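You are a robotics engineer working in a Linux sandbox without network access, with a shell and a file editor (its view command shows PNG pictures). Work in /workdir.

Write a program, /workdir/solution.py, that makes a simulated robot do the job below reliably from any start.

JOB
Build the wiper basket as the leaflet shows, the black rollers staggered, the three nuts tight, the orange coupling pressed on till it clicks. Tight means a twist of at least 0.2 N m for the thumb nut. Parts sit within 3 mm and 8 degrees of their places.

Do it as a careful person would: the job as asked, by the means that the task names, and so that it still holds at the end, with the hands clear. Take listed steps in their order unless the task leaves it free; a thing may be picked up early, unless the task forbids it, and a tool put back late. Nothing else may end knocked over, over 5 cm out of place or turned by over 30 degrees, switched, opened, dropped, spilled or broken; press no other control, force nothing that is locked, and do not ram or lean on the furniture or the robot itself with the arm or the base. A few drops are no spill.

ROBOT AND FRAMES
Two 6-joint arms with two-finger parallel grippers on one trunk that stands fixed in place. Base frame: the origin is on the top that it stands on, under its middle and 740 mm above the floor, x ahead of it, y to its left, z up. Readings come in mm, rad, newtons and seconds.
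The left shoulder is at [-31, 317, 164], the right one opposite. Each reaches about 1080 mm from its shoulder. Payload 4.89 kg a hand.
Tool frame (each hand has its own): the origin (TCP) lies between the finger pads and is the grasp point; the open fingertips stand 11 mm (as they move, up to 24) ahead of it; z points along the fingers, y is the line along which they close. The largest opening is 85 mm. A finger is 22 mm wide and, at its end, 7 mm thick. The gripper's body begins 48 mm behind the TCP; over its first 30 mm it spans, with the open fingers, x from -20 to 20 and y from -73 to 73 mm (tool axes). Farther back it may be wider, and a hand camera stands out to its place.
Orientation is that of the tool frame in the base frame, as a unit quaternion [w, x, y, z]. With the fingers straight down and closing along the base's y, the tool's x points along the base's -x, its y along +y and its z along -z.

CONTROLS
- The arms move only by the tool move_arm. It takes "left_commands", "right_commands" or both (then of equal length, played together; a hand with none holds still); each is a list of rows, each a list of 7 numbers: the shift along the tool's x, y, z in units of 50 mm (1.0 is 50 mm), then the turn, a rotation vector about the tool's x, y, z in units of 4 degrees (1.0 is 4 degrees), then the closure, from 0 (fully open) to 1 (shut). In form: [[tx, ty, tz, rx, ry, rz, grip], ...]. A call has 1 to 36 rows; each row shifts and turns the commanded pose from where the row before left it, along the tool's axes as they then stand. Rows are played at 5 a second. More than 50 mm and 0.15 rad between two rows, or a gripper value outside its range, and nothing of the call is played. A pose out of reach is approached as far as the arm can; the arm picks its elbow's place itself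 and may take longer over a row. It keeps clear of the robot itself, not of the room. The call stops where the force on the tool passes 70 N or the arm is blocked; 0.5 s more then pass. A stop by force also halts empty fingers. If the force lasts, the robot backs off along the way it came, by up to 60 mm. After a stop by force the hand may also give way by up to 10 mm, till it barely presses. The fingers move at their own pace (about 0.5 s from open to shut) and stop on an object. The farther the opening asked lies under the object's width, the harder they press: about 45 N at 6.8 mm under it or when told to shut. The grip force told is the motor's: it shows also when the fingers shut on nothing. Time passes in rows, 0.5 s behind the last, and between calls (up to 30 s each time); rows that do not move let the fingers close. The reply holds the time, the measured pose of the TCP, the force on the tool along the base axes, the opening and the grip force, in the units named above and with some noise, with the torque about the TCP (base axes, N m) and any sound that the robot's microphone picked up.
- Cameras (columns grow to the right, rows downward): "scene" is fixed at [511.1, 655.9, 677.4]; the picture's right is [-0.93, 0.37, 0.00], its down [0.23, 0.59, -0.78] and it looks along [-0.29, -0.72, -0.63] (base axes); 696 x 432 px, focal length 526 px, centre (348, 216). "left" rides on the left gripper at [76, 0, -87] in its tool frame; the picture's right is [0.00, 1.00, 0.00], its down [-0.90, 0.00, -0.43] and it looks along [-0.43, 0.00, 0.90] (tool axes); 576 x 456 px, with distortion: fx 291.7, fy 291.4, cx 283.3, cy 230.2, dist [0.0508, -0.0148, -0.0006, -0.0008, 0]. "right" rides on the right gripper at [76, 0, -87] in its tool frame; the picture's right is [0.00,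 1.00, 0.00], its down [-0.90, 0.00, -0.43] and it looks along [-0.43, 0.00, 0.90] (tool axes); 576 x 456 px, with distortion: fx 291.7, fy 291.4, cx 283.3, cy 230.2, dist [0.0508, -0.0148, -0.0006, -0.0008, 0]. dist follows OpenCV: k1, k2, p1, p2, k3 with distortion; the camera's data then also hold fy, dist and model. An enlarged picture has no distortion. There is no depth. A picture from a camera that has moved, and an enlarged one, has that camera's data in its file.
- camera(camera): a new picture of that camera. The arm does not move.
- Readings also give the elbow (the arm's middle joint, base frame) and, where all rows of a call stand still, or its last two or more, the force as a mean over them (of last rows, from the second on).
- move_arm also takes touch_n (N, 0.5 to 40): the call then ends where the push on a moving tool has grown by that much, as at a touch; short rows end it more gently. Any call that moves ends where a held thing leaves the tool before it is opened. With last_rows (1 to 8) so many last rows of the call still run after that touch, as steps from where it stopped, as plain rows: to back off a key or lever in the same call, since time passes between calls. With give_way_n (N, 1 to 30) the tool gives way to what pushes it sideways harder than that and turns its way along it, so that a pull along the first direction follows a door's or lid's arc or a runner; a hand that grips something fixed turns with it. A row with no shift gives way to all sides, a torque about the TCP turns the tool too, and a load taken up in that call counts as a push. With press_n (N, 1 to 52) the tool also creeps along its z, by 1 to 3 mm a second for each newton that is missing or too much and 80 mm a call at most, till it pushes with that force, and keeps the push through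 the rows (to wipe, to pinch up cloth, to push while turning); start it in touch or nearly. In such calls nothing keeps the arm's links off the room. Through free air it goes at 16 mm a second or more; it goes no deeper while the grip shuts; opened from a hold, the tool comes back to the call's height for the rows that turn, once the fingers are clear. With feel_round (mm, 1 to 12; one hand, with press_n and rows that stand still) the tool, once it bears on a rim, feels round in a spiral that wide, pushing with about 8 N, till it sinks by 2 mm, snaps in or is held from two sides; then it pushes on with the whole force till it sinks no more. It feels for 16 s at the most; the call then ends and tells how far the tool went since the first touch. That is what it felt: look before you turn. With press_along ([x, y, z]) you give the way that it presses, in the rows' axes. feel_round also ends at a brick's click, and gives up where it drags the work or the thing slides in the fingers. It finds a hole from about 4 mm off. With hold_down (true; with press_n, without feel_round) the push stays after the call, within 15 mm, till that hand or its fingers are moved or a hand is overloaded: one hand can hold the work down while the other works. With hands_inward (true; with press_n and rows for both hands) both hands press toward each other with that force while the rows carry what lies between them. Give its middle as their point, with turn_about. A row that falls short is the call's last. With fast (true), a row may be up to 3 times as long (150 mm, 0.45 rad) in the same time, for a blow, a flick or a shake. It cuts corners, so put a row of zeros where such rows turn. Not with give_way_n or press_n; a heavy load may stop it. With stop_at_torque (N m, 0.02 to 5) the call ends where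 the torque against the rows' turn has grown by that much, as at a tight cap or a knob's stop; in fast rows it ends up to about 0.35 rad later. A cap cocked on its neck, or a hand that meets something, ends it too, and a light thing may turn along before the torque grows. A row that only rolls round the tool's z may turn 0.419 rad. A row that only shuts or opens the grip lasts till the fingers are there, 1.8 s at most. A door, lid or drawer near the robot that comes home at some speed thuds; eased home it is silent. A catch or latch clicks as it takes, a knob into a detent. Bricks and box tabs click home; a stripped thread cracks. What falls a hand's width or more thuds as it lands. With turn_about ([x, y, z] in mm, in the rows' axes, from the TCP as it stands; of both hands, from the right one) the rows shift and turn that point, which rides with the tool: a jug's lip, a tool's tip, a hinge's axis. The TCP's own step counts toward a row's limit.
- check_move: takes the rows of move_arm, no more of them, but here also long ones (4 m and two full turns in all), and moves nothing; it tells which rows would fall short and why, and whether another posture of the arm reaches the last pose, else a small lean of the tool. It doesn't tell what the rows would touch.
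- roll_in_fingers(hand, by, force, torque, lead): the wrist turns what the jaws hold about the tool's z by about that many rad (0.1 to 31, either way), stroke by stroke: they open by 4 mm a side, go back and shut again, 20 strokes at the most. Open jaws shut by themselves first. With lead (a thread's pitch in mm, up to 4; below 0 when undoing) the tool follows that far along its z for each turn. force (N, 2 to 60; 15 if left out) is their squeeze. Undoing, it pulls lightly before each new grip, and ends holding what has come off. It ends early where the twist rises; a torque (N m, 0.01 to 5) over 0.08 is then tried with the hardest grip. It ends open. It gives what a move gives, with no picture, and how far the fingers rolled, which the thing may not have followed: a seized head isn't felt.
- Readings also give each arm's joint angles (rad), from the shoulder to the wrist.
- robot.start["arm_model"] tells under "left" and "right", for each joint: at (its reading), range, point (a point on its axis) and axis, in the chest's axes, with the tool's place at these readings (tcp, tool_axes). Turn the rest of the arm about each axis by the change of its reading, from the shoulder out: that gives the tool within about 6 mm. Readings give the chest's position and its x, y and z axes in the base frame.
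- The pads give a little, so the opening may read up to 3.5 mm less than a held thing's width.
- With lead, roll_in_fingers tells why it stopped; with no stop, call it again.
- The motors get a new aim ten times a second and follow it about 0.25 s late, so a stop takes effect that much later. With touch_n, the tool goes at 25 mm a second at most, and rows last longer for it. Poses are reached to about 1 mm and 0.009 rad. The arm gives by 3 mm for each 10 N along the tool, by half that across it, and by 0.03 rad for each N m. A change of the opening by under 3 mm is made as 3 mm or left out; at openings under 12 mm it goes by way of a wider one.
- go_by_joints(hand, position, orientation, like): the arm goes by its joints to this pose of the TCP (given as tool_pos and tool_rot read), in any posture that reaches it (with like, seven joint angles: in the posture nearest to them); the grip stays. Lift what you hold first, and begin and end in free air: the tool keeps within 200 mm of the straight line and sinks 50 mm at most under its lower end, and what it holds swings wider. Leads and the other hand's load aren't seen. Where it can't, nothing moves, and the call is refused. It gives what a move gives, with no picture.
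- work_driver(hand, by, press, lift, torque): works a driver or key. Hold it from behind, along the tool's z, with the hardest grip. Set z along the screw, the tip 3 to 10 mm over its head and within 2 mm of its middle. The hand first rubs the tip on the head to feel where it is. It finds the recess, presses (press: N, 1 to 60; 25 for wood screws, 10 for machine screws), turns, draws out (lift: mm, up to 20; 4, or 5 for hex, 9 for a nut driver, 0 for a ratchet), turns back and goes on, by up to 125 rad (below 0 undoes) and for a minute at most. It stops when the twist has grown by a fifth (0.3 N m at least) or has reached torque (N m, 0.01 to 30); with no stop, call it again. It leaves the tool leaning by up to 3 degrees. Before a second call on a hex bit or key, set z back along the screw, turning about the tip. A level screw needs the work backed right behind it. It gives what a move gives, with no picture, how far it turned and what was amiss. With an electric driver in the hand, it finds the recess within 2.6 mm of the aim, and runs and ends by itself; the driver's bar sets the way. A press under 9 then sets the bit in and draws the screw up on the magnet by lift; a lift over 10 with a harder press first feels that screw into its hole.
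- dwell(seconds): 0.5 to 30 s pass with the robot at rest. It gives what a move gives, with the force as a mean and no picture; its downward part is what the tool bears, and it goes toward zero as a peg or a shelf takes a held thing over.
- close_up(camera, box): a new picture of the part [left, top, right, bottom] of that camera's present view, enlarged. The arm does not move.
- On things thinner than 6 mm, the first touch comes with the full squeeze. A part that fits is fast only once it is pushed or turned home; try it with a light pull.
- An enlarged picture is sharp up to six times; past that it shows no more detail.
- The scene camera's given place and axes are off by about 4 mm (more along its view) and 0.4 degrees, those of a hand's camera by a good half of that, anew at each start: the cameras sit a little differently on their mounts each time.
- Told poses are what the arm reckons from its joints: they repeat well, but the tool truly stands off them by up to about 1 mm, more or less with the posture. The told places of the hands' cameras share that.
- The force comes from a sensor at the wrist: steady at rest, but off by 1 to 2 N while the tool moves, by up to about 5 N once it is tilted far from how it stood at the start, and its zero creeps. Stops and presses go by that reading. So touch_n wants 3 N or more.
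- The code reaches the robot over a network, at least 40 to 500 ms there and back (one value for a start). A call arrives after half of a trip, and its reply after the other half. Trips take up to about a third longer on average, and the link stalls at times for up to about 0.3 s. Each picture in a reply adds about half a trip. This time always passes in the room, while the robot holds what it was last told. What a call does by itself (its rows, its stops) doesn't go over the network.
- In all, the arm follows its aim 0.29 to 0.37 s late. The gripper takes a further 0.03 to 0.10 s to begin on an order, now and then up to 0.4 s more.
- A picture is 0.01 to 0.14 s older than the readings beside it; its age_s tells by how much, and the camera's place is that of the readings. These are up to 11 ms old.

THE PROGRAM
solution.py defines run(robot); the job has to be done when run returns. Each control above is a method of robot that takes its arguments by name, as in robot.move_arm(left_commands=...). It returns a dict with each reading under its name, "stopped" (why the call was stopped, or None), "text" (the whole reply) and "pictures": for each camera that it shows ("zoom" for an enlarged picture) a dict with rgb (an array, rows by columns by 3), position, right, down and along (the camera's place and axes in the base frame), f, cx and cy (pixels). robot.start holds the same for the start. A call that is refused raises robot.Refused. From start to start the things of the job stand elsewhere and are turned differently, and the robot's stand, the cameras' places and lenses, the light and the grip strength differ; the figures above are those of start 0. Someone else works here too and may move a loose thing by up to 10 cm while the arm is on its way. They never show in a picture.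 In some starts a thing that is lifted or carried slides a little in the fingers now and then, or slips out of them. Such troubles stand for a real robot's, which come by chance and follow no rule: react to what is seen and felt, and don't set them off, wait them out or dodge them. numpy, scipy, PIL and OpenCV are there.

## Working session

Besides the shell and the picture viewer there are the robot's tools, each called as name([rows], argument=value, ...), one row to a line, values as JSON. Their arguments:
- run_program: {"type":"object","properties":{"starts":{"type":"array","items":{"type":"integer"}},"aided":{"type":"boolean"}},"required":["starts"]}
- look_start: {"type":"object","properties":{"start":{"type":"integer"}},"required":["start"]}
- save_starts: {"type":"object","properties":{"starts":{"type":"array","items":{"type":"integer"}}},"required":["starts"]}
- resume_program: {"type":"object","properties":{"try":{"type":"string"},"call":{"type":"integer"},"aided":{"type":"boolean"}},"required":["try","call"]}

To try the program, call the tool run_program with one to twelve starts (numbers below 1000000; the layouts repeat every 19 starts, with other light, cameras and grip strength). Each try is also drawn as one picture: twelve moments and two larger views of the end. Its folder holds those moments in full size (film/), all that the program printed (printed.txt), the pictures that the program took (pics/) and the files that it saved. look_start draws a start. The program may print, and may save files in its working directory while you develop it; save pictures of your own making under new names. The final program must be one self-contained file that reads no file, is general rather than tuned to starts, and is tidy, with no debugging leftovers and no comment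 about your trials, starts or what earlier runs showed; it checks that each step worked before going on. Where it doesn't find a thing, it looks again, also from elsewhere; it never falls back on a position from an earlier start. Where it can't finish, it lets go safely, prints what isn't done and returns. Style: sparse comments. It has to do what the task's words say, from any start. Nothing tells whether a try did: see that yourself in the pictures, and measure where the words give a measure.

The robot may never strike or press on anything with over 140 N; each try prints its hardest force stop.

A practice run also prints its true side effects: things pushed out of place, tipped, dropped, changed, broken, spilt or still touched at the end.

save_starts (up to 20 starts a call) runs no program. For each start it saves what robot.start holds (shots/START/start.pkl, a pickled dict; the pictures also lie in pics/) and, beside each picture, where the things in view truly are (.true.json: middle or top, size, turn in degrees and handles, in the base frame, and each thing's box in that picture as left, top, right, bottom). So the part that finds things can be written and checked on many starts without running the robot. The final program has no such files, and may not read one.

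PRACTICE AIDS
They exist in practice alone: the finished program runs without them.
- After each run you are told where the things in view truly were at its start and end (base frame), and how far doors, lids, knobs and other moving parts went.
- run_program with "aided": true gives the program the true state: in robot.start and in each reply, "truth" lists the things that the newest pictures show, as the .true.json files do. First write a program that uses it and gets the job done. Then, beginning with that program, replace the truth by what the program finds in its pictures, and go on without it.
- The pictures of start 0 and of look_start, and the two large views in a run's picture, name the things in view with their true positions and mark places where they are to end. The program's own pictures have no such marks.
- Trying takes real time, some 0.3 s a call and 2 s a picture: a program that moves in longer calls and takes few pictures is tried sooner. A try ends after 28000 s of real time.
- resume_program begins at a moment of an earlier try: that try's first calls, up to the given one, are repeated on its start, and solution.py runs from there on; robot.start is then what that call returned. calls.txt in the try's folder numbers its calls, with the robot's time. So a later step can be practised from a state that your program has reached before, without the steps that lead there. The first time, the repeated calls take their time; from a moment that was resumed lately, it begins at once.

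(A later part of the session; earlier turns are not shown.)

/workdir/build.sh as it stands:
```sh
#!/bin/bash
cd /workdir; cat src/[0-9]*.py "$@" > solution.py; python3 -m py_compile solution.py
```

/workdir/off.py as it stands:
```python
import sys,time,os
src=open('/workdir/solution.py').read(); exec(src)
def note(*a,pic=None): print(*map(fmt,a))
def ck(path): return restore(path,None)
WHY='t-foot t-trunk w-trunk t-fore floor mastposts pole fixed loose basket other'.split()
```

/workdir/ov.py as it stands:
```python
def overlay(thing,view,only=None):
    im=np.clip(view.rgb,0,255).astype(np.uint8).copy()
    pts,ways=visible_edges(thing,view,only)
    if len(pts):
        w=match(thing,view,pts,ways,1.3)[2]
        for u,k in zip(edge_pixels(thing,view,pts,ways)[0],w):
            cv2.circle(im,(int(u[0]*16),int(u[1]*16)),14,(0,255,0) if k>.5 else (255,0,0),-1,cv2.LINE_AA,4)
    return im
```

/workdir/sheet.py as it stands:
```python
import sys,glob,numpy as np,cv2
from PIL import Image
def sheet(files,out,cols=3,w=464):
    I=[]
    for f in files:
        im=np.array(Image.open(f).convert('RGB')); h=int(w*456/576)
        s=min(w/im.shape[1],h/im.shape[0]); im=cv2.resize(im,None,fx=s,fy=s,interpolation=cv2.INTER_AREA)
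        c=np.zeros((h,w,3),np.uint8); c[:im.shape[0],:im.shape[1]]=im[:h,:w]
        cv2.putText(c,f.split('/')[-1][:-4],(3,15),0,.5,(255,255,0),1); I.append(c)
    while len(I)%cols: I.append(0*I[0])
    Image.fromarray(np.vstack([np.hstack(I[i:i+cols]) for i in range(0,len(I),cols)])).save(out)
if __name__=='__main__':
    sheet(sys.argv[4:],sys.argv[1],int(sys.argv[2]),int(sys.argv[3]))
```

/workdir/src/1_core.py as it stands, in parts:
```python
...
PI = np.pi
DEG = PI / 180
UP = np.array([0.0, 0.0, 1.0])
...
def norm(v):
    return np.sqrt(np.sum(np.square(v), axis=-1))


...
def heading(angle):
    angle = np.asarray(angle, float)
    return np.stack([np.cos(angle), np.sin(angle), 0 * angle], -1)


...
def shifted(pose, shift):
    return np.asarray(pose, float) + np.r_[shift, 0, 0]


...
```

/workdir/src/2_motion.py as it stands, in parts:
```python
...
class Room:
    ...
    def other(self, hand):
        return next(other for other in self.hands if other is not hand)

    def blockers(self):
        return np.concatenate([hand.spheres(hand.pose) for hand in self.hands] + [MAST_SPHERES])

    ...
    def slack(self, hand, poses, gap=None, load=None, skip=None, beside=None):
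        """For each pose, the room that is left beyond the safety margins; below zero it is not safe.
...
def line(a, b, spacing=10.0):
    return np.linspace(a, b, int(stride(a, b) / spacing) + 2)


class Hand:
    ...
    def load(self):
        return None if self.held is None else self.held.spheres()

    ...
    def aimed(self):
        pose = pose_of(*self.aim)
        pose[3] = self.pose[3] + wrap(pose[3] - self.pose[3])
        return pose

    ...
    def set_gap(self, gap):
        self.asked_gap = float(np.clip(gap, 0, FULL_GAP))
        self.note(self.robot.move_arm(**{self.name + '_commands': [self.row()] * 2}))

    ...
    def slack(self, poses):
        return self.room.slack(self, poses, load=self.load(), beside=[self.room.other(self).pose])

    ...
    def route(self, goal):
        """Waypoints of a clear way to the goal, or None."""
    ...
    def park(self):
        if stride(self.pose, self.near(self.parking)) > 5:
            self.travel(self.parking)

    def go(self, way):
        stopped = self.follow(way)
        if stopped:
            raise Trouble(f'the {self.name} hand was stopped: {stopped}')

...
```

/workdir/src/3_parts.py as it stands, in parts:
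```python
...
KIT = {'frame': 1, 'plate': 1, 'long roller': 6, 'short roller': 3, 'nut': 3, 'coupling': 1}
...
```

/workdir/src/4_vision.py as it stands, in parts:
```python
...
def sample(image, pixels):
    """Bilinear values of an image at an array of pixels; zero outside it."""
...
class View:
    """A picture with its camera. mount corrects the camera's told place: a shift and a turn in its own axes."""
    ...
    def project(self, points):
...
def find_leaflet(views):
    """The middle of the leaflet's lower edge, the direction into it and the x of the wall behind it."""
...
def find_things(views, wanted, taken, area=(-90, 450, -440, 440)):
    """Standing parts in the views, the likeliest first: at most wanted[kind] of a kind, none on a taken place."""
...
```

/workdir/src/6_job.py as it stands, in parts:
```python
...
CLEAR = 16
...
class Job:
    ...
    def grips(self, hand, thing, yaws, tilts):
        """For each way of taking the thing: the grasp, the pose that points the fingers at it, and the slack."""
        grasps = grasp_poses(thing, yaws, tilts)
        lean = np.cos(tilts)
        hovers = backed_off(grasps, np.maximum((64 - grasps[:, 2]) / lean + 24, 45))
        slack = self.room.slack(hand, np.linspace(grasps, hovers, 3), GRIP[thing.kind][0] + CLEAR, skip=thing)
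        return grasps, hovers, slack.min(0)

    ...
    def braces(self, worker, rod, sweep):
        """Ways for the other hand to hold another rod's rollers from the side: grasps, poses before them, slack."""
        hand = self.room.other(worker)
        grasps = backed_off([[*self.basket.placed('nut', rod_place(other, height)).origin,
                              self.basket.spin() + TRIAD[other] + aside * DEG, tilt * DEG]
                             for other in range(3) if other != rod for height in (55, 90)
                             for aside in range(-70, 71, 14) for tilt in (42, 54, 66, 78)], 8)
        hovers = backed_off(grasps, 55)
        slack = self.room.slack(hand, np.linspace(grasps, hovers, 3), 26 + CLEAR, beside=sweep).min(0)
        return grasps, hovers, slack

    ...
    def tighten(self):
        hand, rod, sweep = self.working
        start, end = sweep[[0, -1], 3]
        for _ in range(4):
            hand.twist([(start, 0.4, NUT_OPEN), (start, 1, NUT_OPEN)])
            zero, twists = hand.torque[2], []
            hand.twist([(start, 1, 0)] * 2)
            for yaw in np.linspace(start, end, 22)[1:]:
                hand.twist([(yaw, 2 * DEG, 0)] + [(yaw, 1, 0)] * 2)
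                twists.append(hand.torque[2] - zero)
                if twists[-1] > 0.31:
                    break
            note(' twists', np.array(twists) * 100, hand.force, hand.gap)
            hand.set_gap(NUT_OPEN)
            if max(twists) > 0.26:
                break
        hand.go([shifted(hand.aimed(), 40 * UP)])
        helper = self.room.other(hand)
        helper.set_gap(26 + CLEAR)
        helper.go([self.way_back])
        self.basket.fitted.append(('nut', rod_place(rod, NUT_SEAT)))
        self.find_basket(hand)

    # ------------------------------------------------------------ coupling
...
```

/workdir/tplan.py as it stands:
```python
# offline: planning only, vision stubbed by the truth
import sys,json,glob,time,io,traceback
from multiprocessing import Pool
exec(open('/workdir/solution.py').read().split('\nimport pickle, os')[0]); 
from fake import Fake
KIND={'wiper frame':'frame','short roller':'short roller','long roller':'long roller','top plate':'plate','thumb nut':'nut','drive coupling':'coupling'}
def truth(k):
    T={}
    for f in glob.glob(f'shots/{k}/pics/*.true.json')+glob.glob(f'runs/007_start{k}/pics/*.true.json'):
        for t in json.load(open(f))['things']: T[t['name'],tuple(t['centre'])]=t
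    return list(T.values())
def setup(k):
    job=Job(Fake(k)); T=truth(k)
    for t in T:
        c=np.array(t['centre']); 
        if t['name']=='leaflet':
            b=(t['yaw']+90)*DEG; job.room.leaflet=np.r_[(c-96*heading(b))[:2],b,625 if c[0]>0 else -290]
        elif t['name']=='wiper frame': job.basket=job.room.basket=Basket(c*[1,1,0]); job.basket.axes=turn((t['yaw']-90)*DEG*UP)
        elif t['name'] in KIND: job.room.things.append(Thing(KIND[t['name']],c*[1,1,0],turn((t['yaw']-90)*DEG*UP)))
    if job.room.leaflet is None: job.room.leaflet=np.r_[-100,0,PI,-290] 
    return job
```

```bash
cd /workdir && python3 - <<'E'
s=open('src/6_job.py').read()
s=s.replace("for aside in range(-70, 71, 14) for tilt in (42, 54, 66, 78)], 8)","for aside in range(-64, 65, 8) for tilt in (42, 54, 66, 78)], 8)")
s=s.replace("for height in (55, 90)","for height in (60, 100)")
s=s.replace('''        hand.go([shifted(hand.aimed(), 40 * UP)])
        helper = self.room.other(hand)
        helper.set_gap(26 + CLEAR)
        helper.go([self.way_back])
''','''        helper = self.room.other(hand)
        helper.set_gap(26 + CLEAR)
        helper.go([self.way_back])
        helper.park()
        hand.go([shifted(hand.aimed(), 40 * UP)])
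''')
open('src/6_job.py','w').write(s)
E
./build.sh; timeout 570 python3 t3.py; ./build.sh dev.py
```

```text
 0 asides 0 rods [0, 1, 2] l42/5 r54/5 l54/5 sim 1492 cpu 16 
 1 asides 2 rods [0, 1, 2] l42/5 l42/5 l54/5 sim 1451 cpu 9 
 2 asides 3 rods [0, 1, 2] l42/5 l42/5 l66/5 sim 1479 cpu 9 
 3 asides 1 rods [0, 1, 2] r42/5 r42/5 r54/5 sim 1465 cpu 13 
 4 asides 1 rods [0, 1, 2] l42/3 r54/5 r54/5 sim 1469 cpu 12 
 5 asides 2 rods [0, 1, 2] l42/5 r42/5 r54/5 sim 1463 cpu 10 
 6 asides 3 rods [0, 1, 2] l42/5 l42/5 l66/3 sim 1468 cpu 10 
 7 asides 3 rods [0, 1, 2] l42/5 l42/5 l54/5 sim 1472 cpu 9 
 8 asides 2 rods [0, 1, 2] l42/5 l42/5 r54/5 sim 1445 cpu 10 
 9 asides 1 rods [0, 1, 2] l42/5 l42/5 l54/5 sim 1416 cpu 8 
10 asides 1 rods [0, 1, 2] l42/5 r54/5 r54/5 sim 1466 cpu 11 
11 asides 0 rods [1, 2, 0] r42/5 r42/5 sim 1023 cpu 18 fit_nut [] NoWay('there is no free spot for the nut') 
12 asides 1 rods [0, 1, 2] l42/5 r42/3 r54/5 sim 1437 cpu 9 
13 asides 1 rods [0, 1, 2] l42/3 r54/5 r54/5 sim 1488 cpu 12 
14 asides 1 rods [0, 1, 2] l42/5 l54/4 l54/4 sim 1428 cpu 9 
15 asides 1 rods [0, 1, 2] l42/5 l42/5 r54/5 sim 1465 cpu 8 
16 asides 2 rods [0, 1, 2] l42/5 l42/5 r54/5 sim 1454 cpu 9 
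17 asides 1 rods [0, 1, 2] l42/5 l42/5 r54/5 sim 1433 cpu 9 
18 asides 0 rods [0, 1, 2] l42/5 r54/5 r54/5 sim 1416 cpu 8 
```

run_program(starts=[0,3,4,5,6,7,8,9])

```text
start 0: the program ran to its end; ended at 96 s after 25 calls; force stops 0; side effects: none; picture: runs/027_start0/film.png
truly, at the start (base frame, mm): wiper frame middle [124.0, -42.0, 73.0], turned 66.0 degrees; short roller middle [247.0, -352.0, 13.0], turned 102.0 degrees; long roller middle [66.0, -291.0, 23.0], turned 90.0 degrees; long roller middle [0.0, -158.0, 23.0], turned 65.0 degrees; long roller middle [78.0, -181.0, 23.0], turned 58.0 degrees; short roller middle [146.0, -293.0, 13.0], turned 119.0 degrees; long roller middle [289.0, -188.0, 23.0], turned 75.0 degrees; long roller middle [192.0, -273.0, 23.0], turned 101.0 degrees; long roller middle [278.0, -56.0, 23.0], turned 101.0 degrees; short roller middle [149.0, -161.0, 13.0], turned 125.0 degrees; top plate middle [5.0, 124.0, 20.0], turned 102.0 degrees; thumb nut middle [243.0, 123.0, 8.0], turned 105.0 degrees; thumb nut middle [297.0, 81.0, 8.0], turned 75.0 degrees; thumb nut middle [283.0, 272.0, 8.0], turned 92.0 degrees; drive coupling middle [177.0, 255.0, 16.0], turned 76.0 degrees
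truly, at the end (base frame, mm): wiper frame middle [124.0, -42.0, 73.0], turned 66.0 degrees; short roller middle [247.0, -352.0, 13.0], turned 102.0 degrees; long roller middle [66.0, -291.0, 23.0], turned 90.0 degrees; long roller middle [0.0, -158.0, 23.0], turned 65.0 degrees; long roller middle [78.0, -181.0, 23.0], turned 58.0 degrees; short roller middle [146.0, -293.0, 13.0], turned 119.0 degrees; long roller middle [289.0, -188.0, 23.0], turned 75.0 degrees; long roller middle [192.0, -273.0, 23.0], turned 101.0 degrees; long roller middle [278.0, -56.0, 23.0], turned 101.0 degrees; short roller middle [149.0, -161.0, 13.0], turned 125.0 degrees; top plate middle [5.0, 124.0, 20.0], turned 102.0 degrees; thumb nut middle [243.0, 123.0, 8.0], turned 105.0 degrees; thumb nut middle [297.0, 81.0, 8.0], turned 75.0 degrees; thumb nut middle [283.0, 272.0, 8.0], turned 92.0 degrees; drive coupling middle [177.0, 255.0, 16.0], turned 76.0 degrees
pace(0.08, 0.92, 4) * (len(poses) - 1)).astype(int)]
            ~~~~~^^^^^^^^^^^^^^^^^^^^^^^^^^^^^^^^^^^^^^^^^^^^^^^^^^^^^^^^^^^^^^^^^^^^^
IndexError: index 0 is out of bounds for axis 0 with size 0

start 3: the program ran to its end; ended at 147 s after 51 calls; force stops 0; side effects: none; picture: runs/027_start3/film.png
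truly, at the start (base frame, mm): wiper frame middle [132.0, 94.0, 73.0], turned 119.0 degrees; short roller middle [155.0, -198.0, 13.0], turned 113.0 degrees; long roller middle [60.0, -159.0, 23.0], turned 119.0 degrees; long roller middle [106.0, -54.0, 23.0], turned 109.0 degrees; short roller middle [221.0, -167.0, 13.0], turned 73.0 degrees; long roller middle [106.0, -234.0, 23.0], turned 100.0 degrees; long roller middle [132.0, -114.0, 23.0], turned 87.0 degrees; long roller middle [273.0, 59.0, 23.0], turned 61.0 degrees; top plate middle [82.0, 257.0, 20.0], turned 76.0 degrees; thumb nut middle [274.0, 150.0, 8.0], turned 99.0 degrees; thumb nut middle [249.0, 240.0, 8.0], turned 59.0 degrees; thumb nut middle [303.0, 286.0, 8.0], turned 124.0 degrees; drive coupling middle [-26.0, 313.0, 16.0], turned 90.0 degrees
truly, at the end (base frame, mm): wiper frame middle [134.0, 96.0, 73.0], turned 133.0 degrees; short roller middle [155.0, -198.0, 13.0], turned 113.0 degrees; long roller middle [-19.0, -221.0, 23.0], turned 77.0 degrees; long roller middle [60.0, -159.0, 23.0], turned 119.0 degrees; long roller middle [106.0, -54.0, 23.0], turned 109.0 degrees; short roller middle [221.0, -167.0, 13.0], turned 73.0 degrees; long roller middle [106.0, -234.0, 23.0], turned 100.0 degrees; long roller middle [132.0, -114.0, 23.0], turned 87.0 degrees; long roller middle [321.0, 123.0, 23.0], turned 60.0 degrees; short roller middle [160.0, 121.0, 27.0], turned 143.0 degrees; top plate middle [82.0, 257.0, 20.0], turned 76.0 degrees; thumb nut middle [274.0, 150.0, 8.0], turned 99.0 degrees; thumb nut middle [249.0, 240.0, 8.0], turned 59.0 degrees; thumb nut middle [303.0, 286.0, 8.0], turned 124.0 degrees; drive coupling middle [-26.0, 313.0, 16.0], turned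 90.0 degrees
lution.py", line 1206, in fetch
    self.pick(hand, thing, ways)
    ~~~~~~~~~^^^^^^^^^^^^^^^^^^^
  File "solution.py", line 1158, in pick
    raise Trouble('not there')
<run_path>.Trouble: not there

start 4: the program ran to its end; ended at 65 s after 16 calls; force stops 0; side effects: none; picture: runs/027_start4/film.png
truly, at the start (base frame, mm): wiper frame middle [139.0, 19.0, 73.0], turned 69.0 degrees; short roller middle [272.0, -251.0, 13.0], turned 56.0 degrees; long roller middle [54.0, -194.0, 23.0], turned 84.0 degrees; long roller middle [131.0, -234.0, 23.0], turned 82.0 degrees; long roller middle [106.0, -161.0, 23.0], turned 63.0 degrees; short roller middle [301.0, -170.0, 13.0], turned 79.0 degrees; long roller middle [175.0, -299.0, 23.0], turned 103.0 degrees; long roller middle [97.0, -86.0, 23.0], turned 122.0 degrees; long roller middle [169.0, -153.0, 23.0], turned 125.0 degrees; short roller middle [327.0, -89.0, 13.0], turned 76.0 degrees; top plate middle [80.0, 205.0, 20.0], turned 62.0 degrees; thumb nut middle [304.0, 117.0, 8.0], turned 83.0 degrees; thumb nut middle [325.0, 220.0, 8.0], turned 53.0 degrees; thumb nut middle [220.0, 245.0, 8.0], turned 83.0 degrees; drive coupling middle [160.0, 338.0, 16.0], turned 121.0 degrees
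truly, at the end (base frame, mm): wiper frame middle [139.0, 19.0, 73.0], turned 69.0 degrees; short roller middle [272.0, -251.0, 13.0], turned 56.0 degrees; long roller middle [54.0, -194.0, 23.0], turned 84.0 degrees; long roller middle [131.0, -234.0, 23.0], turned 82.0 degrees; long roller middle [106.0, -161.0, 23.0], turned 63.0 degrees; short roller middle [301.0, -170.0, 13.0], turned 79.0 degrees; long roller middle [175.0, -299.0, 23.0], turned 103.0 degrees; long roller middle [97.0, -86.0, 23.0], turned 122.0 degrees; long roller middle [169.0, -153.0, 23.0], turned 125.0 degrees; short roller middle [327.0, -89.0, 13.0], turned 76.0 degrees; top plate middle [80.0, 205.0, 20.0], turned 62.0 degrees; thumb nut middle [304.0, 117.0, 8.0], turned 83.0 degrees; thumb nut middle [325.0, 220.0, 8.0], turned 53.0 degrees; thumb nut middle [220.0, 245.0, 8.0], turned 83.0 degrees; drive coupling middle [160.0, 338.0, 16.0], turned 121.0 degrees
ibrate
    hand.travel(pose)
    ~~~~~~~~~~~^^^^^^
  File "solution.py", line 433, in travel
    raise NoWay(f'the {self.name} hand has no clear way')
<run_path>.NoWay: the left hand has no clear way

start 5: the program ran to its end; ended at 329 s after 143 calls; force stops 0; side effects: none; picture: runs/027_start5/film.png
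truly, at the start (base frame, mm): wiper frame middle [198.0, 41.0, 73.0], turned -91.0 degrees; short roller middle [2.0, 288.0, 13.0], turned -127.0 degrees; long roller middle [270.0, 261.0, 23.0], turned -64.0 degrees; long roller middle [181.0, 289.0, 23.0], turned -108.0 degrees; long roller middle [214.0, 158.0, 23.0], turned -117.0 degrees; short roller middle [93.0, 219.0, 13.0], turned -62.0 degrees; long roller middle [248.0, 326.0, 23.0], turned -115.0 degrees; long roller middle [14.0, 115.0, 23.0], turned -56.0 degrees; long roller middle [186.0, 223.0, 23.0], turned -111.0 degrees; short roller middle [73.0, 125.0, 13.0], turned -104.0 degrees; top plate middle [238.0, -103.0, 20.0], turned -115.0 degrees; thumb nut middle [13.0, -80.0, 8.0], turned -86.0 degrees; thumb nut middle [74.0, -169.0, 8.0], turned -81.0 degrees; leaflet middle [481.0, 37.0, 133.0], turned -80.0 degrees
truly, at the end (base frame, mm): wiper frame middle [198.0, 41.0, 73.0], turned -91.0 degrees; short roller middle [2.0, 288.0, 13.0], turned -127.0 degrees; long roller middle [216.0, 72.0, 82.0], turned -74.0 degrees; long roller middle [162.0, 41.0, 107.0], turned -108.0 degrees; long roller middle [216.0, 9.0, 37.0], turned -112.0 degrees; short roller middle [216.0, 9.0, 72.0], turned -67.0 degrees; long roller middle [308.0, 345.0, 23.0], turned -105.0 degrees; long roller middle [162.0, 41.0, 62.0], turned -59.0 degrees; long roller middle [216.0, 72.0, 37.0], turned -119.0 degrees; short roller middle [162.0, 42.0, 27.0], turned -104.0 degrees; top plate middle [238.0, -103.0, 20.0], turned -115.0 degrees; thumb nut middle [13.0, -80.0, 8.0], turned -86.0 degrees; thumb nut middle [174.0, -209.0, 8.0], turned -74.0 degrees; thumb nut middle [74.0, -169.0, 8.0], turned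 -81.0 degrees; drive coupling middle [239.0, -271.0, 16.0], turned -55.0 degrees; leaflet middle [481.0, 37.0, 133.0], turned -80.0 degrees
lution.py", line 1206, in fetch
    self.pick(hand, thing, ways)
    ~~~~~~~~~^^^^^^^^^^^^^^^^^^^
  File "solution.py", line 1158, in pick
    raise Trouble('not there')
<run_path>.Trouble: not there

start 6: the program ran to its end; ended at 232 s after 96 calls; force stops 0; side effects: none; picture: runs/027_start6/film.png
truly, at the start (base frame, mm): wiper frame middle [217.0, -1.0, 73.0], turned -93.0 degrees; short roller middle [-12.0, 124.0, 13.0], turned -89.0 degrees; long roller middle [261.0, 193.0, 23.0], turned -125.0 degrees; long roller middle [98.0, 73.0, 23.0], turned -61.0 degrees; long roller middle [189.0, 87.0, 23.0], turned -90.0 degrees; short roller middle [161.0, 170.0, 13.0], turned -64.0 degrees; long roller middle [268.0, 294.0, 23.0], turned -83.0 degrees; long roller middle [139.0, 219.0, 23.0], turned -95.0 degrees; long roller middle [226.0, 132.0, 23.0], turned -92.0 degrees; short roller middle [112.0, 155.0, 13.0], turned -76.0 degrees; top plate middle [231.0, -156.0, 20.0], turned -103.0 degrees; thumb nut middle [100.0, -43.0, 8.0], turned -61.0 degrees; thumb nut middle [76.0, -257.0, 8.0], turned -66.0 degrees; thumb nut middle [10.0, -194.0, 8.0], turned -128.0 degrees; drive coupling middle [182.0, -267.0, 16.0], turned -85.0 degrees; leaflet middle [436.0, -70.0, 133.0], turned -91.0 degrees
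truly, at the end (base frame, mm): wiper frame middle [217.0, -1.0, 73.0], turned -93.0 degrees; short roller middle [-12.0, 124.0, 13.0], turned -89.0 degrees; long roller middle [261.0, 193.0, 23.0], turned -125.0 degrees; long roller middle [182.0, 1.0, 62.0], turned -55.0 degrees; long roller middle [233.0, -33.0, 37.0], turned -90.0 degrees; short roller middle [181.0, 2.0, 27.0], turned -54.0 degrees; long roller middle [268.0, 294.0, 23.0], turned -83.0 degrees; long roller middle [139.0, 219.0, 23.0], turned -95.0 degrees; long roller middle [237.0, 29.0, 37.0], turned -82.0 degrees; short roller middle [163.0, 106.0, 13.0], turned -80.0 degrees; top plate middle [231.0, -156.0, 20.0], turned -103.0 degrees; thumb nut middle [100.0, -43.0, 8.0], turned -61.0 degrees; thumb nut middle [76.0, -257.0, 8.0], turned -66.0 degrees; thumb nut middle [10.0, -194.0, 8.0], turned -128.0 degrees; drive coupling middle [182.0, -267.0, 16.0], turned -85.0 degrees; leaflet middle [436.0, -70.0, 133.0], turned -91.0 degrees
lution.py", line 1206, in fetch
    self.pick(hand, thing, ways)
    ~~~~~~~~~^^^^^^^^^^^^^^^^^^^
  File "solution.py", line 1158, in pick
    raise Trouble('not there')
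<run_path>.Trouble: not there

start 7: the program ran to its end; ended at 150 s after 50 calls; force stops 0; side effects: none; picture: runs/027_start7/film.png
truly, at the start (base frame, mm): wiper frame middle [131.0, -16.0, 73.0], turned -54.0 degrees; short roller middle [-12.0, 228.0, 13.0], turned -67.0 degrees; long roller middle [217.0, 239.0, 23.0], turned -120.0 degrees; long roller middle [331.0, 87.0, 23.0], turned -60.0 degrees; long roller middle [199.0, 146.0, 23.0], turned -104.0 degrees; short roller middle [78.0, 167.0, 13.0], turned -106.0 degrees; long roller middle [219.0, 285.0, 23.0], turned -89.0 degrees; long roller middle [221.0, 94.0, 23.0], turned -123.0 degrees; long roller middle [139.0, 120.0, 23.0], turned -119.0 degrees; short roller middle [142.0, 205.0, 13.0], turned -89.0 degrees; top plate middle [304.0, -170.0, 20.0], turned -114.0 degrees; thumb nut middle [166.0, -222.0, 8.0], turned -113.0 degrees; thumb nut middle [49.0, -248.0, 8.0], turned -70.0 degrees; thumb nut middle [137.0, -331.0, 8.0], turned -109.0 degrees; drive coupling middle [239.0, -270.0, 16.0], turned -125.0 degrees; leaflet middle [496.0, -36.0, 133.0], turned -87.0 degrees
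truly, at the end (base frame, mm): wiper frame middle [131.0, -16.0, 73.0], turned -54.0 degrees; short roller middle [-12.0, 228.0, 13.0], turned -67.0 degrees; long roller middle [217.0, 239.0, 23.0], turned -120.0 degrees; long roller middle [331.0, 87.0, 23.0], turned -60.0 degrees; long roller middle [199.0, 146.0, 23.0], turned -104.0 degrees; short roller middle [102.0, -37.0, 27.0], turned 6.0 degrees; long roller middle [219.0, 285.0, 23.0], turned -89.0 degrees; long roller middle [221.0, 94.0, 23.0], turned -123.0 degrees; long roller middle [48.0, 144.0, 23.0], turned -119.0 degrees; short roller middle [142.0, 205.0, 13.0], turned -89.0 degrees; top plate middle [304.0, -170.0, 20.0], turned -114.0 degrees; thumb nut middle [166.0, -222.0, 8.0], turned -113.0 degrees; thumb nut middle [49.0, -248.0, 8.0], turned -70.0 degrees; thumb nut middle [137.0, -331.0, 8.0], turned -109.0 degrees; drive coupling middle [239.0, -270.0, 16.0], turned -125.0 degrees; leaflet middle [496.0, -36.0, 133.0], turned -87.0 degrees
lution.py", line 1206, in fetch
    self.pick(hand, thing, ways)
    ~~~~~~~~~^^^^^^^^^^^^^^^^^^^
  File "solution.py", line 1158, in pick
    raise Trouble('not there')
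<run_path>.Trouble: not there

start 8: the program ran to its end; ended at 63 s after 16 calls; force stops 0; side effects: none; picture: runs/027_start8/film.png
truly, at the start (base frame, mm): wiper frame middle [208.0, 19.0, 73.0], turned -85.0 degrees; long roller middle [262.0, 189.0, 23.0], turned -105.0 degrees; long roller middle [88.0, 122.0, 23.0], turned -55.0 degrees; long roller middle [138.0, 103.0, 23.0], turned -75.0 degrees; short roller middle [197.0, 109.0, 13.0], turned -103.0 degrees; long roller middle [211.0, 262.0, 23.0], turned -55.0 degrees; long roller middle [131.0, 281.0, 23.0], turned -56.0 degrees; long roller middle [67.0, 59.0, 23.0], turned -71.0 degrees; short roller middle [187.0, 197.0, 13.0], turned -68.0 degrees; top plate middle [227.0, -147.0, 20.0], turned -54.0 degrees; thumb nut middle [75.0, -125.0, 8.0], turned -78.0 degrees; thumb nut middle [39.0, -212.0, 8.0], turned -79.0 degrees; thumb nut middle [116.0, -211.0, 8.0], turned -55.0 degrees; drive coupling middle [143.0, -281.0, 16.0], turned -113.0 degrees; leaflet middle [459.0, -95.0, 133.0], turned -78.0 degrees
truly, at the end (base frame, mm): wiper frame middle [208.0, 19.0, 73.0], turned -85.0 degrees; short roller middle [172.0, 334.0, 13.0], turned -88.0 degrees; long roller middle [262.0, 189.0, 23.0], turned -105.0 degrees; long roller middle [88.0, 122.0, 23.0], turned -55.0 degrees; long roller middle [138.0, 103.0, 23.0], turned -75.0 degrees; short roller middle [197.0, 109.0, 13.0], turned -103.0 degrees; long roller middle [211.0, 262.0, 23.0], turned -55.0 degrees; long roller middle [131.0, 281.0, 23.0], turned -56.0 degrees; long roller middle [67.0, 59.0, 23.0], turned -71.0 degrees; short roller middle [187.0, 197.0, 13.0], turned -68.0 degrees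; top plate middle [227.0, -147.0, 20.0], turned -54.0 degrees; thumb nut middle [75.0, -125.0, 8.0], turned -78.0 degrees; thumb nut middle [39.0, -212.0, 8.0], turned -79.0 degrees; thumb nut middle [116.0, -211.0, 8.0], turned -55.0 degrees; drive coupling middle [143.0, -281.0, 16.0], turned -113.0 degrees; leaflet middle [459.0, -95.0, 133.0], turned -78.0 degrees
ket = Basket(next(thing.origin for thing in things if thing.kind == 'frame'))
                                            ~~~~^^^^^^^^^^^^^^^^^^^^^^^^^^^^^^^^^^^^^^^^^^^^^^^^^^^^^^^^^^^
StopIteration

start 9: the program ran to its end; ended at 186 s after 80 calls; force stops 0; side effects: none; picture: runs/027_start9/film.png
truly, at the start (base frame, mm): wiper frame middle [151.0, 7.0, 73.0], turned -85.0 degrees; long roller middle [270.0, 242.0, 23.0], turned -83.0 degrees; long roller middle [310.0, 133.0, 23.0], turned -90.0 degrees; long roller middle [252.0, 135.0, 23.0], turned -73.0 degrees; short roller middle [102.0, 231.0, 13.0], turned -127.0 degrees; long roller middle [105.0, 287.0, 23.0], turned -104.0 degrees; long roller middle [71.0, 125.0, 23.0], turned -108.0 degrees; long roller middle [238.0, 82.0, 23.0], turned -80.0 degrees; short roller middle [181.0, 137.0, 13.0], turned -97.0 degrees; top plate middle [279.0, -28.0, 20.0], turned -94.0 degrees; thumb nut middle [123.0, -129.0, 8.0], turned -106.0 degrees; thumb nut middle [45.0, -146.0, 8.0], turned -52.0 degrees; thumb nut middle [-4.0, -242.0, 8.0], turned -88.0 degrees; drive coupling middle [270.0, -139.0, 16.0], turned -52.0 degrees; leaflet middle [482.0, 49.0, 133.0], turned -84.0 degrees
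truly, at the end (base frame, mm): wiper frame middle [151.0, 7.0, 73.0], turned -85.0 degrees; short roller middle [200.0, 377.0, 13.0], turned -72.0 degrees; long roller middle [270.0, 242.0, 23.0], turned -83.0 degrees; long roller middle [310.0, 133.0, 23.0], turned -90.0 degrees; long roller middle [270.0, 194.0, 23.0], turned -73.0 degrees; short roller middle [102.0, 231.0, 13.0], turned -127.0 degrees; long roller middle [105.0, 287.0, 23.0], turned -104.0 degrees; long roller middle [166.0, 40.0, 37.0], turned -98.0 degrees; long roller middle [172.0, -23.0, 37.0], turned -111.0 degrees; short roller middle [115.0, 3.0, 27.0], turned -88.0 degrees; top plate middle [279.0, -28.0, 20.0], turned -94.0 degrees; thumb nut middle [123.0, -129.0, 8.0], turned -106.0 degrees; thumb nut middle [45.0, -146.0, 8.0], turned -52.0 degrees; thumb nut middle [-4.0, -242.0, 8.0], turned -88.0 degrees; drive coupling middle [270.0, -139.0, 16.0], turned -52.0 degrees; leaflet middle [482.0, 49.0, 133.0], turned -84.0 degrees
lution.py", line 1206, in fetch
    self.pick(hand, thing, ways)
    ~~~~~~~~~^^^^^^^^^^^^^^^^^^^
  File "solution.py", line 1158, in pick
    raise Trouble('not there')
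<run_path>.Trouble: not there
```

```bash
cd /workdir
for k in 0 4 8; do echo == $k; grep -v "^ \|FAILED" runs/027_start$k/log.txt | cut -c1-140; done; echo == 3; grep -v "^ \|FAILED" runs/027_start3/log.txt | cut -c1-130; for k in 5 6 7 9; do grep -B2 FAILED runs/027_start$k/log.txt | head -2| cut -c1-100; done; ls runs/027_start8/pics
```

```text
== 0
0 === step 0 last move call 0
89 mount left 4 [0.2 -0.7 -3.1] 6.15 [124.2 -43.3 0.0] -24.21
IndexError: index 0 is out of bounds for axis 0 with size 0

== 4
0 === step 0 last move call 0
<run_path>.NoWay: the left hand has no clear way

== 8
0 === step 0 last move call 0
StopIteration

== 3
0 === step 0 last move call 0
87 mount left 4 [0.4 0.8 2.1] 3.72 [131.6 93.4 0.0] 29.02
113 mount right 4 [0.0 1.7 0.8] 3.68 [132.0 95.0 0.0] 28.85
113 === step 1 last move call 32
116 hover right short roller [263.7 -55.7] [140.0 0.0] 24.63
116  seen 0.94 [0.0 0.7 0.0] #1
124  gap 25.10 [0.1 0.3 0.4] [0.0 0.4 -1.0]
131 ready [169.9 -0.2] 25.25
131  held 0.82 [0.1 0.7 -0.6] [0.2 -0.0 0.0] #2
131  basket 0.91 [2.3 1.8 0.2] 14.19 [-0.1 -0.0] #3
136  entry [-0.5 -0.4 0.2] [0.1 0.1 -0.3] fall 79.42
140  down [-0.5 0.0 0.3] [-0.1 -0.1 0.4]
143  basket 0.93 [0.1 -0.1 -0.3] 0.06 [-0.0 -0.0] #4
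143 === step 2 last move call 48
146 hover right long roller [276.0 57.0] [170.0 0.0] 29.44
146  seen 0.00 [13.3 12.4 0.0] #5
<run_path>.Trouble: not there

329 hover left long roller [247.7 321.7] [120.0 -12.0] 19.13
329  seen 0.02 [12.8 -11.9 0.0] #29
232 hover left short roller [114.0 153.0] [-100.0 0.0] 12.91
232  seen 0.00 [4.0 8.0 0.0] #17
150 hover left long roller [140.0 122.6] [-10.0 0.0] 24.23
150  seen 0.00 [-11.4 -12.4 0.0] #5
186 hover left long roller [252.0 136.0] [-140.0 0.0] 14.98
186  seen 0.04 [-2.5 11.6 0.0] #13
000_left.json
000_left.png
000_right.json
000_right.png
000_scene.json
000_scene.png
004_scene.json
004_scene.png
009_left.json
009_left.png
012_left.json
012_left.png
020_right.json
020_right.png
023_right.json
023_right.png
```

```bash
cd /workdir && grep -h mount runs/013*/log.txt runs/027*/log.txt | cut -c1-100; cat > t5.py <<'E'
exec(open('off.py').read()); from fake import Fake
np.set_printoptions(precision=1,suppress=True,linewidth=220)
job=ck('runs/027_start3/ck_01.pkl'); L,R=job.hands
print(R.pose,R.gap,L.pose,job.room.leaflet)
t=min(job.room.things,key=lambda t:norm(t.origin-[263.7,-55.7,0]))
g,h,s=job.grips(R,t,np.array([140*DEG]),np.array([0.]))
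w=R.route(h[0]); print(w)
P=np.concatenate([line(a,b,15) for a,b in zip([R.aimed()]+w,w)]); print(R.slack(P)); print(np.array(job.room.why)[-1])
E
python3 t5.py; sed -n '32,42p' runs/027_start3/calls.txt
```

```text
65 mount right 4 [0.4 2.9 -1.2] 5.07 [147.3 20.0 0.0] -57.60
89 mount left 4 [-0.2 0.8 -5.9] 2.82 [148.8 20.6 0.0] -57.64
76 mount left 4 [-2.4 0.3 -2.6] 3.76 [111.8 10.5 0.0] 0.95
108 mount right 4 [0.6 -1.2 -0.3] 2.63 [111.2 8.4 0.0] 0.89
71 mount right 4 [-1.4 1.0 0.9] 1.99 [207.8 19.2 0.0] 42.09
98 mount left 4 [1.2 -1.1 -2.9] 5.61 [208.4 20.6 0.0] 41.91
73 mount left 4 [0.4 0.8 2.2] 3.37 [131.7 93.4 -0.0] 29.02
101 mount right 4 [-0.1 1.7 0.9] 4.17 [132.1 95.0 0.0] 28.86
89 mount left 4 [0.2 -0.7 -3.1] 6.15 [124.2 -43.3 0.0] -24.21
87 mount left 4 [0.4 0.8 2.1] 3.72 [131.6 93.4 0.0] 29.02
113 mount right 4 [0.0 1.7 0.8] 3.68 [132.0 95.0 0.0] 28.85
85 mount right 4 [-0.1 2.8 -5.4] 0.97 [197.8 42.0 0.0] 59.11
110 mount left 4 [0.5 1.9 -2.0] 3.68 [197.8 40.6 0.0] 58.98
85 mount right 4 [0.5 -0.4 -6.7] 6.88 [218.5 -0.7 0.0] 56.83
110 mount left 4 [1.1 1.1 -0.3] 3.29 [216.7 -1.5 0.0] 56.89
86 mount right 4 [1.5 -0.6 0.5] 3.30 [131.8 -15.0 0.0] -24.11
111 mount left 4 [-0.2 2.4 -0.9] 3.91 [130.7 -16.3 0.0] -24.09
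81 mount right 4 [-0.9 -1.8 2.3] 2.28 [150.8 5.5 0.0] -54.97
104 mount left 4 [-0.4 2.2 1.0] 4.51 [151.5 7.3 0.0] -54.71
[132.5  94.5 184.1   2.4   0. ] 85.0 [300.6 440.2 330.4   3.1   0. ] [-106.    28.     3.1 -330. ]
[array([263.7, -55.7,  88. ,   2.4,   0. ])]
[ 8.4 20.5 14.2 15.5 24.3 36.4 47.8 59.5 62.3 58.2 55.  54.5 55.7 54.8 52.1 54.1]
[27.2 20.5 14.2 15.5 24.3 36.4 47.8 59.5 63.7 58.2 55.  54.5 56.8 61.7 68.8 77.5]
32 112.6 s move_arm
33 112.8 s close_up
34 116.3 s move_arm
35 116.5 s close_up
36 118.4 s move_arm
37 119.7 s move_arm
38 122.7 s move_arm
39 124.4 s move_arm
40 126.5 s move_arm
41 131.2 s move_arm
42 131.4 s close_up
```

```bash
cd /workdir && cat > t6.py <<'E'
exec(open('off.py').read()); from fake import Fake
import json
np.set_printoptions(precision=1,suppress=True,linewidth=220)
def views_of(run):
    V=[]; job=ck(run+'/ck_00.pkl'); 
    fs=[f for f in sorted(glob.glob(run+'/pics/*.png')) if not os.path.basename(f).startswith('000') and 'zoom' not in f][:5]
    P=[[175,110*s,340,-s*PI/2,5*DEG] if i==0 else [150,-20*s,340,s*PI/2,-25*DEG] for s in (1,-1) for i in (0,1)]
    for i,f in enumerate(fs):
        d=json.load(open(f[:-4]+'.json')); d['rgb']=np.array(Image.open(f).convert('RGB'))
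        for h in job.hands: h.pose=h.parking; h.gap=85
        if i: job.hands[(i-1)//2].pose=np.array(P[i-1])
        V.append(View(d,blockers=job.room.blockers()))
    return job,V,fs
if __name__=='__main__':
  for k in (0,4,8):
    job,V,fs=views_of(f'runs/027_start{k}'); l=find_leaflet(V); T=find_things(V,KIT,[])
    print(k,l,[(t.kind[:5],*t.origin[:2].round().astype(int).tolist(),round(float(t.score),2)) for t in T])
E
python3 t6.py; python3 sheet.py tmp.png 3 560 runs/027_start8/pics/0{04_scene,09_left,12_left,20_right,23_right}.png
```

```text
0 [ -98.  -104.     3.3 -330. ] [('frame', 123, -43, 0.93), ('plate', 6, 123, 0.89), ('long ', -1, -160, 0.81), ('long ', 277, -58, 0.81), ('long ', 67, -290, 0.8), ('long ', 78, -182, 0.8), ('coupl', 176, 253, 0.78), ('nut', 242, 123, 0.74), ('long ', 192, -272, 0.74), ('long ', 288, -189, 0.74), ('short', 148, -161, 0.66), ('nut', 282, 272, 0.63), ('short', 146, -291, 0.6), ('nut', 296, 81, 0.55), ('short', 246, -351, 0.54)]
4 [ -70.    36.     3.1 -280. ] [('plate', 80, 205, 0.93), ('frame', 140, 21, 0.91), ('nut', 221, 246, 0.86), ('coupl', 162, 334, 0.78), ('nut', 325, 222, 0.78), ('long ', 96, -86, 0.78), ('long ', 132, -233, 0.77), ('long ', 106, -161, 0.76), ('long ', 168, -153, 0.74), ('long ', 54, -194, 0.73), ('short', 299, -168, 0.69), ('short', 270, -249, 0.67), ('long ', 174, -299, 0.65), ('short', 325, -89, 0.64), ('nut', 303, 119, 0.56)]
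8 [ 366.  -128.     0.2  625. ] [('plate', 226, -146, 0.93), ('coupl', 143, -282, 0.67), ('nut', 38, -214, 0.63), ('nut', 75, -126, 0.61), ('nut', 116, -214, 0.58)]
```

View /workdir/tmp.png

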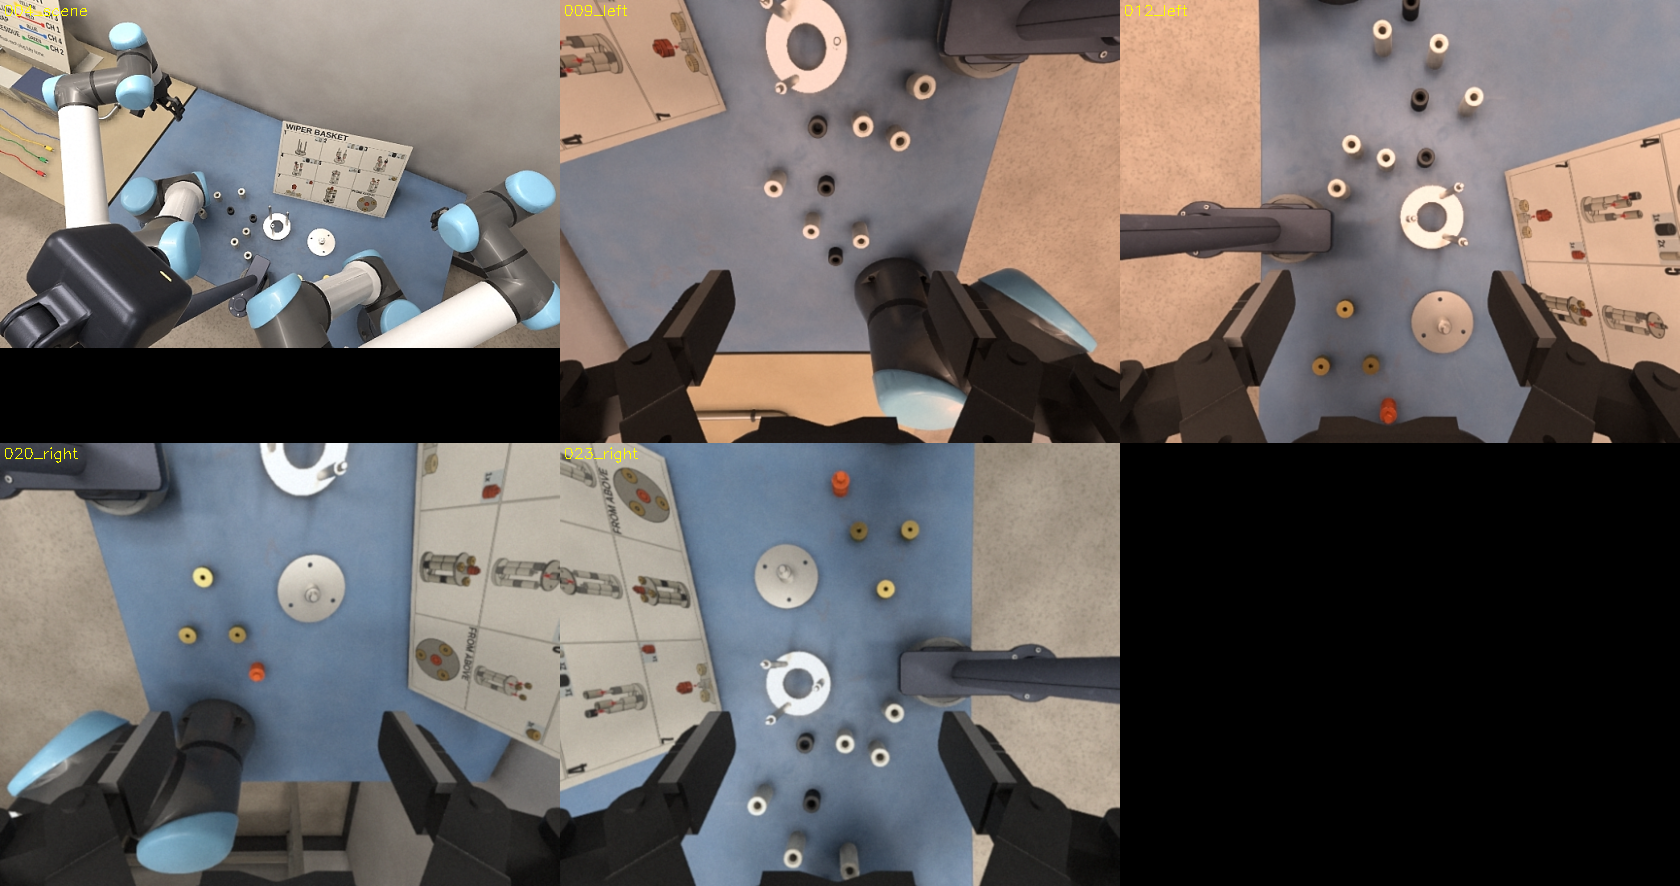

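save_starts(starts=[100,101,102,103,104,105,106,107,108,109,110,111,112,113,114,115,116,117,118,119])

```text
shots/100: start.pkl, pics/000_scene.true.json, pics/000_right.true.json, pics/000_left.true.json
shots/101: start.pkl, pics/000_scene.true.json, pics/000_right.true.json, pics/000_left.true.json
shots/102: start.pkl, pics/000_scene.true.json, pics/000_right.true.json, pics/000_left.true.json
shots/103: start.pkl, pics/000_scene.true.json, pics/000_right.true.json, pics/000_left.true.json
shots/104: start.pkl, pics/000_scene.true.json, pics/000_right.true.json, pics/000_left.true.json
shots/105: start.pkl, pics/000_scene.true.json, pics/000_right.true.json, pics/000_left.true.json
shots/106: start.pkl, pics/000_scene.true.json, pics/000_right.true.json, pics/000_left.true.json
shots/107: start.pkl, pics/000_scene.true.json, pics/000_right.true.json, pics/000_left.true.json
shots/108: start.pkl, pics/000_scene.true.json, pics/000_right.true.json, pics/000_left.true.json
shots/109: start.pkl, pics/000_scene.true.json, pics/000_right.true.json, pics/000_left.true.json
shots/110: start.pkl, pics/000_scene.true.json, pics/000_right.true.json, pics/000_left.true.json
shots/111: start.pkl, pics/000_scene.true.json, pics/000_right.true.json, pics/000_left.true.json
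shots/112: start.pkl, pics/000_scene.true.json, pics/000_right.true.json, pics/000_left.true.json
shots/113: start.pkl, pics/000_scene.true.json, pics/000_right.true.json, pics/000_left.true.json
shots/114: start.pkl, pics/000_scene.true.json, pics/000_right.true.json, pics/000_left.true.json
shots/115: start.pkl, pics/000_scene.true.json, pics/000_right.true.json, pics/000_left.true.json
shots/116: start.pkl, pics/000_scene.true.json, pics/000_right.true.json, pics/000_left.true.json
shots/117: start.pkl, pics/000_scene.true.json, pics/000_right.true.json, pics/000_left.true.json
shots/118: start.pkl, pics/000_scene.true.json, pics/000_right.true.json, pics/000_left.true.json
shots/119: start.pkl, pics/000_scene.true.json, pics/000_right.true.json, pics/000_left.true.json
```

save_starts(starts=[120,121,122,123,124,125,126,127,128,129,130,131,132,133,134,135,136,137,138,139])

```text
shots/120: start.pkl, pics/000_scene.true.json, pics/000_right.true.json, pics/000_left.true.json
shots/121: start.pkl, pics/000_scene.true.json, pics/000_right.true.json, pics/000_left.true.json
shots/122: start.pkl, pics/000_scene.true.json, pics/000_right.true.json, pics/000_left.true.json
shots/123: start.pkl, pics/000_scene.true.json, pics/000_right.true.json, pics/000_left.true.json
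shots/124: start.pkl, pics/000_scene.true.json, pics/000_right.true.json, pics/000_left.true.json
shots/125: start.pkl, pics/000_scene.true.json, pics/000_right.true.json, pics/000_left.true.json
shots/126: start.pkl, pics/000_scene.true.json, pics/000_right.true.json, pics/000_left.true.json
shots/127: start.pkl, pics/000_scene.true.json, pics/000_right.true.json, pics/000_left.true.json
shots/128: start.pkl, pics/000_scene.true.json, pics/000_right.true.json, pics/000_left.true.json
shots/129: start.pkl, pics/000_scene.true.json, pics/000_right.true.json, pics/000_left.true.json
shots/130: start.pkl, pics/000_scene.true.json, pics/000_right.true.json, pics/000_left.true.json
shots/131: start.pkl, pics/000_scene.true.json, pics/000_right.true.json, pics/000_left.true.json
shots/132: start.pkl, pics/000_scene.true.json, pics/000_right.true.json, pics/000_left.true.json
shots/133: start.pkl, pics/000_scene.true.json, pics/000_right.true.json, pics/000_left.true.json
shots/134: start.pkl, pics/000_scene.true.json, pics/000_right.true.json, pics/000_left.true.json
shots/135: start.pkl, pics/000_scene.true.json, pics/000_right.true.json, pics/000_left.true.json
shots/136: start.pkl, pics/000_scene.true.json, pics/000_right.true.json, pics/000_left.true.json
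shots/137: start.pkl, pics/000_scene.true.json, pics/000_right.true.json, pics/000_left.true.json
shots/138: start.pkl, pics/000_scene.true.json, pics/000_right.true.json, pics/000_left.true.json
shots/139: start.pkl, pics/000_scene.true.json, pics/000_right.true.json, pics/000_left.true.json
```

```bash
cd /workdir && cat > t7.py <<'E'
exec(open('off.py').read()); import json
np.set_printoptions(precision=2,suppress=True,linewidth=220)
R={}
for d in glob.glob('shots/*'):
    st=pickle.load(open(d+'/start.pkl','rb'))
    for cam,p in st['pictures'].items():
        v=View(p); T=json.load(open(f'{d}/pics/000_{cam}.true.json'))['things']
        L=np.log(cv2.GaussianBlur(v.rgb,(0,0),.7)+6)
        def col(pts):
            px=v.project(np.array(pts)).reshape(-1,2); ok=(px>3).all(1)&(px<np.array(v.rgb.shape[1::-1])-4).all(1)
            return sample(L,px[ok]) if ok.any() else None
        for t in T:
            c=np.array(t['centre']); top=t['foot_top_z'][1]; n=t['name']
            if n=='leaflet': continue
            r,z,ro={'top plate':(25,5,62),'wiper frame':(44,14,62),'long roller':(10,45,32),'short roller':(10,25,26),'thumb nut':(8,16,24),'drive coupling':(7,26,26)}[n]
            a=col(c*[1,1,0]+r*heading(np.arange(12)*PI/6)+z*UP); b=col(c*[1,1,0]+ro*heading(np.arange(16)*PI/8))
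            if a is None or b is None or len(a)<12: continue
            a,b=np.median(a,0),np.median(b,0); f=lambda x:np.array([x[2]-x[0],x[1]-(x[0]+x[2])/2,x.mean()])
            R.setdefault(n,[]).append(f(a)-f(b)); R.setdefault('bench',[]).append(f(b))
            if n in('top plate',): R.setdefault('neutral',[]).append(f(a))
for n,x in R.items(): print(f'{n:15s}',len(x),*[np.quantile(np.array(x)[:,i],[.01,.1,.5,.9,.99]) for i in range(3)])
E
python3 t7.py
```

```text
wiper frame     59 [-0.4  -0.38 -0.3  -0.18 -0.05] [-0.03 -0.01  0.01  0.02  0.04] [0.01 0.14 0.46 0.64 0.76]
bench           884 [0.09 0.2  0.31 0.43 0.51] [-0.05 -0.02 -0.01  0.02  0.05] [4.26 4.57 4.8  5.01 5.18]
short roller    167 [-0.33 -0.28 -0.18 -0.02  0.07] [-0.04 -0.02 -0.    0.01  0.04] [-1.3  -0.78 -0.5  -0.13  0.18]
long roller     367 [-0.44 -0.39 -0.28 -0.08  0.05] [-0.04 -0.02  0.01  0.03  0.08] [-0.17  0.01  0.25  0.53  0.64]
top plate       61 [-0.49 -0.47 -0.42 -0.35 -0.17] [-0.06 -0.    0.01  0.02  0.03] [-0.18  0.05  0.32  0.52  0.65]
neutral         61 [-0.23 -0.17 -0.06  0.05  0.1 ] [-0.02 -0.    0.01  0.02  0.04] [4.44 4.81 5.17 5.49 5.56]
thumb nut       172 [-1.03 -0.92 -0.65 -0.3  -0.01] [-0.04  0.01  0.11  0.17  0.2 ] [-0.34 -0.12  0.15  0.48  0.61]
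drive coupling  58 [-1.78 -1.6  -1.19 -0.01  0.13] [-0.19 -0.16 -0.1   0.    0.07] [-0.27 -0.22 -0.07  0.04  0.14]
```

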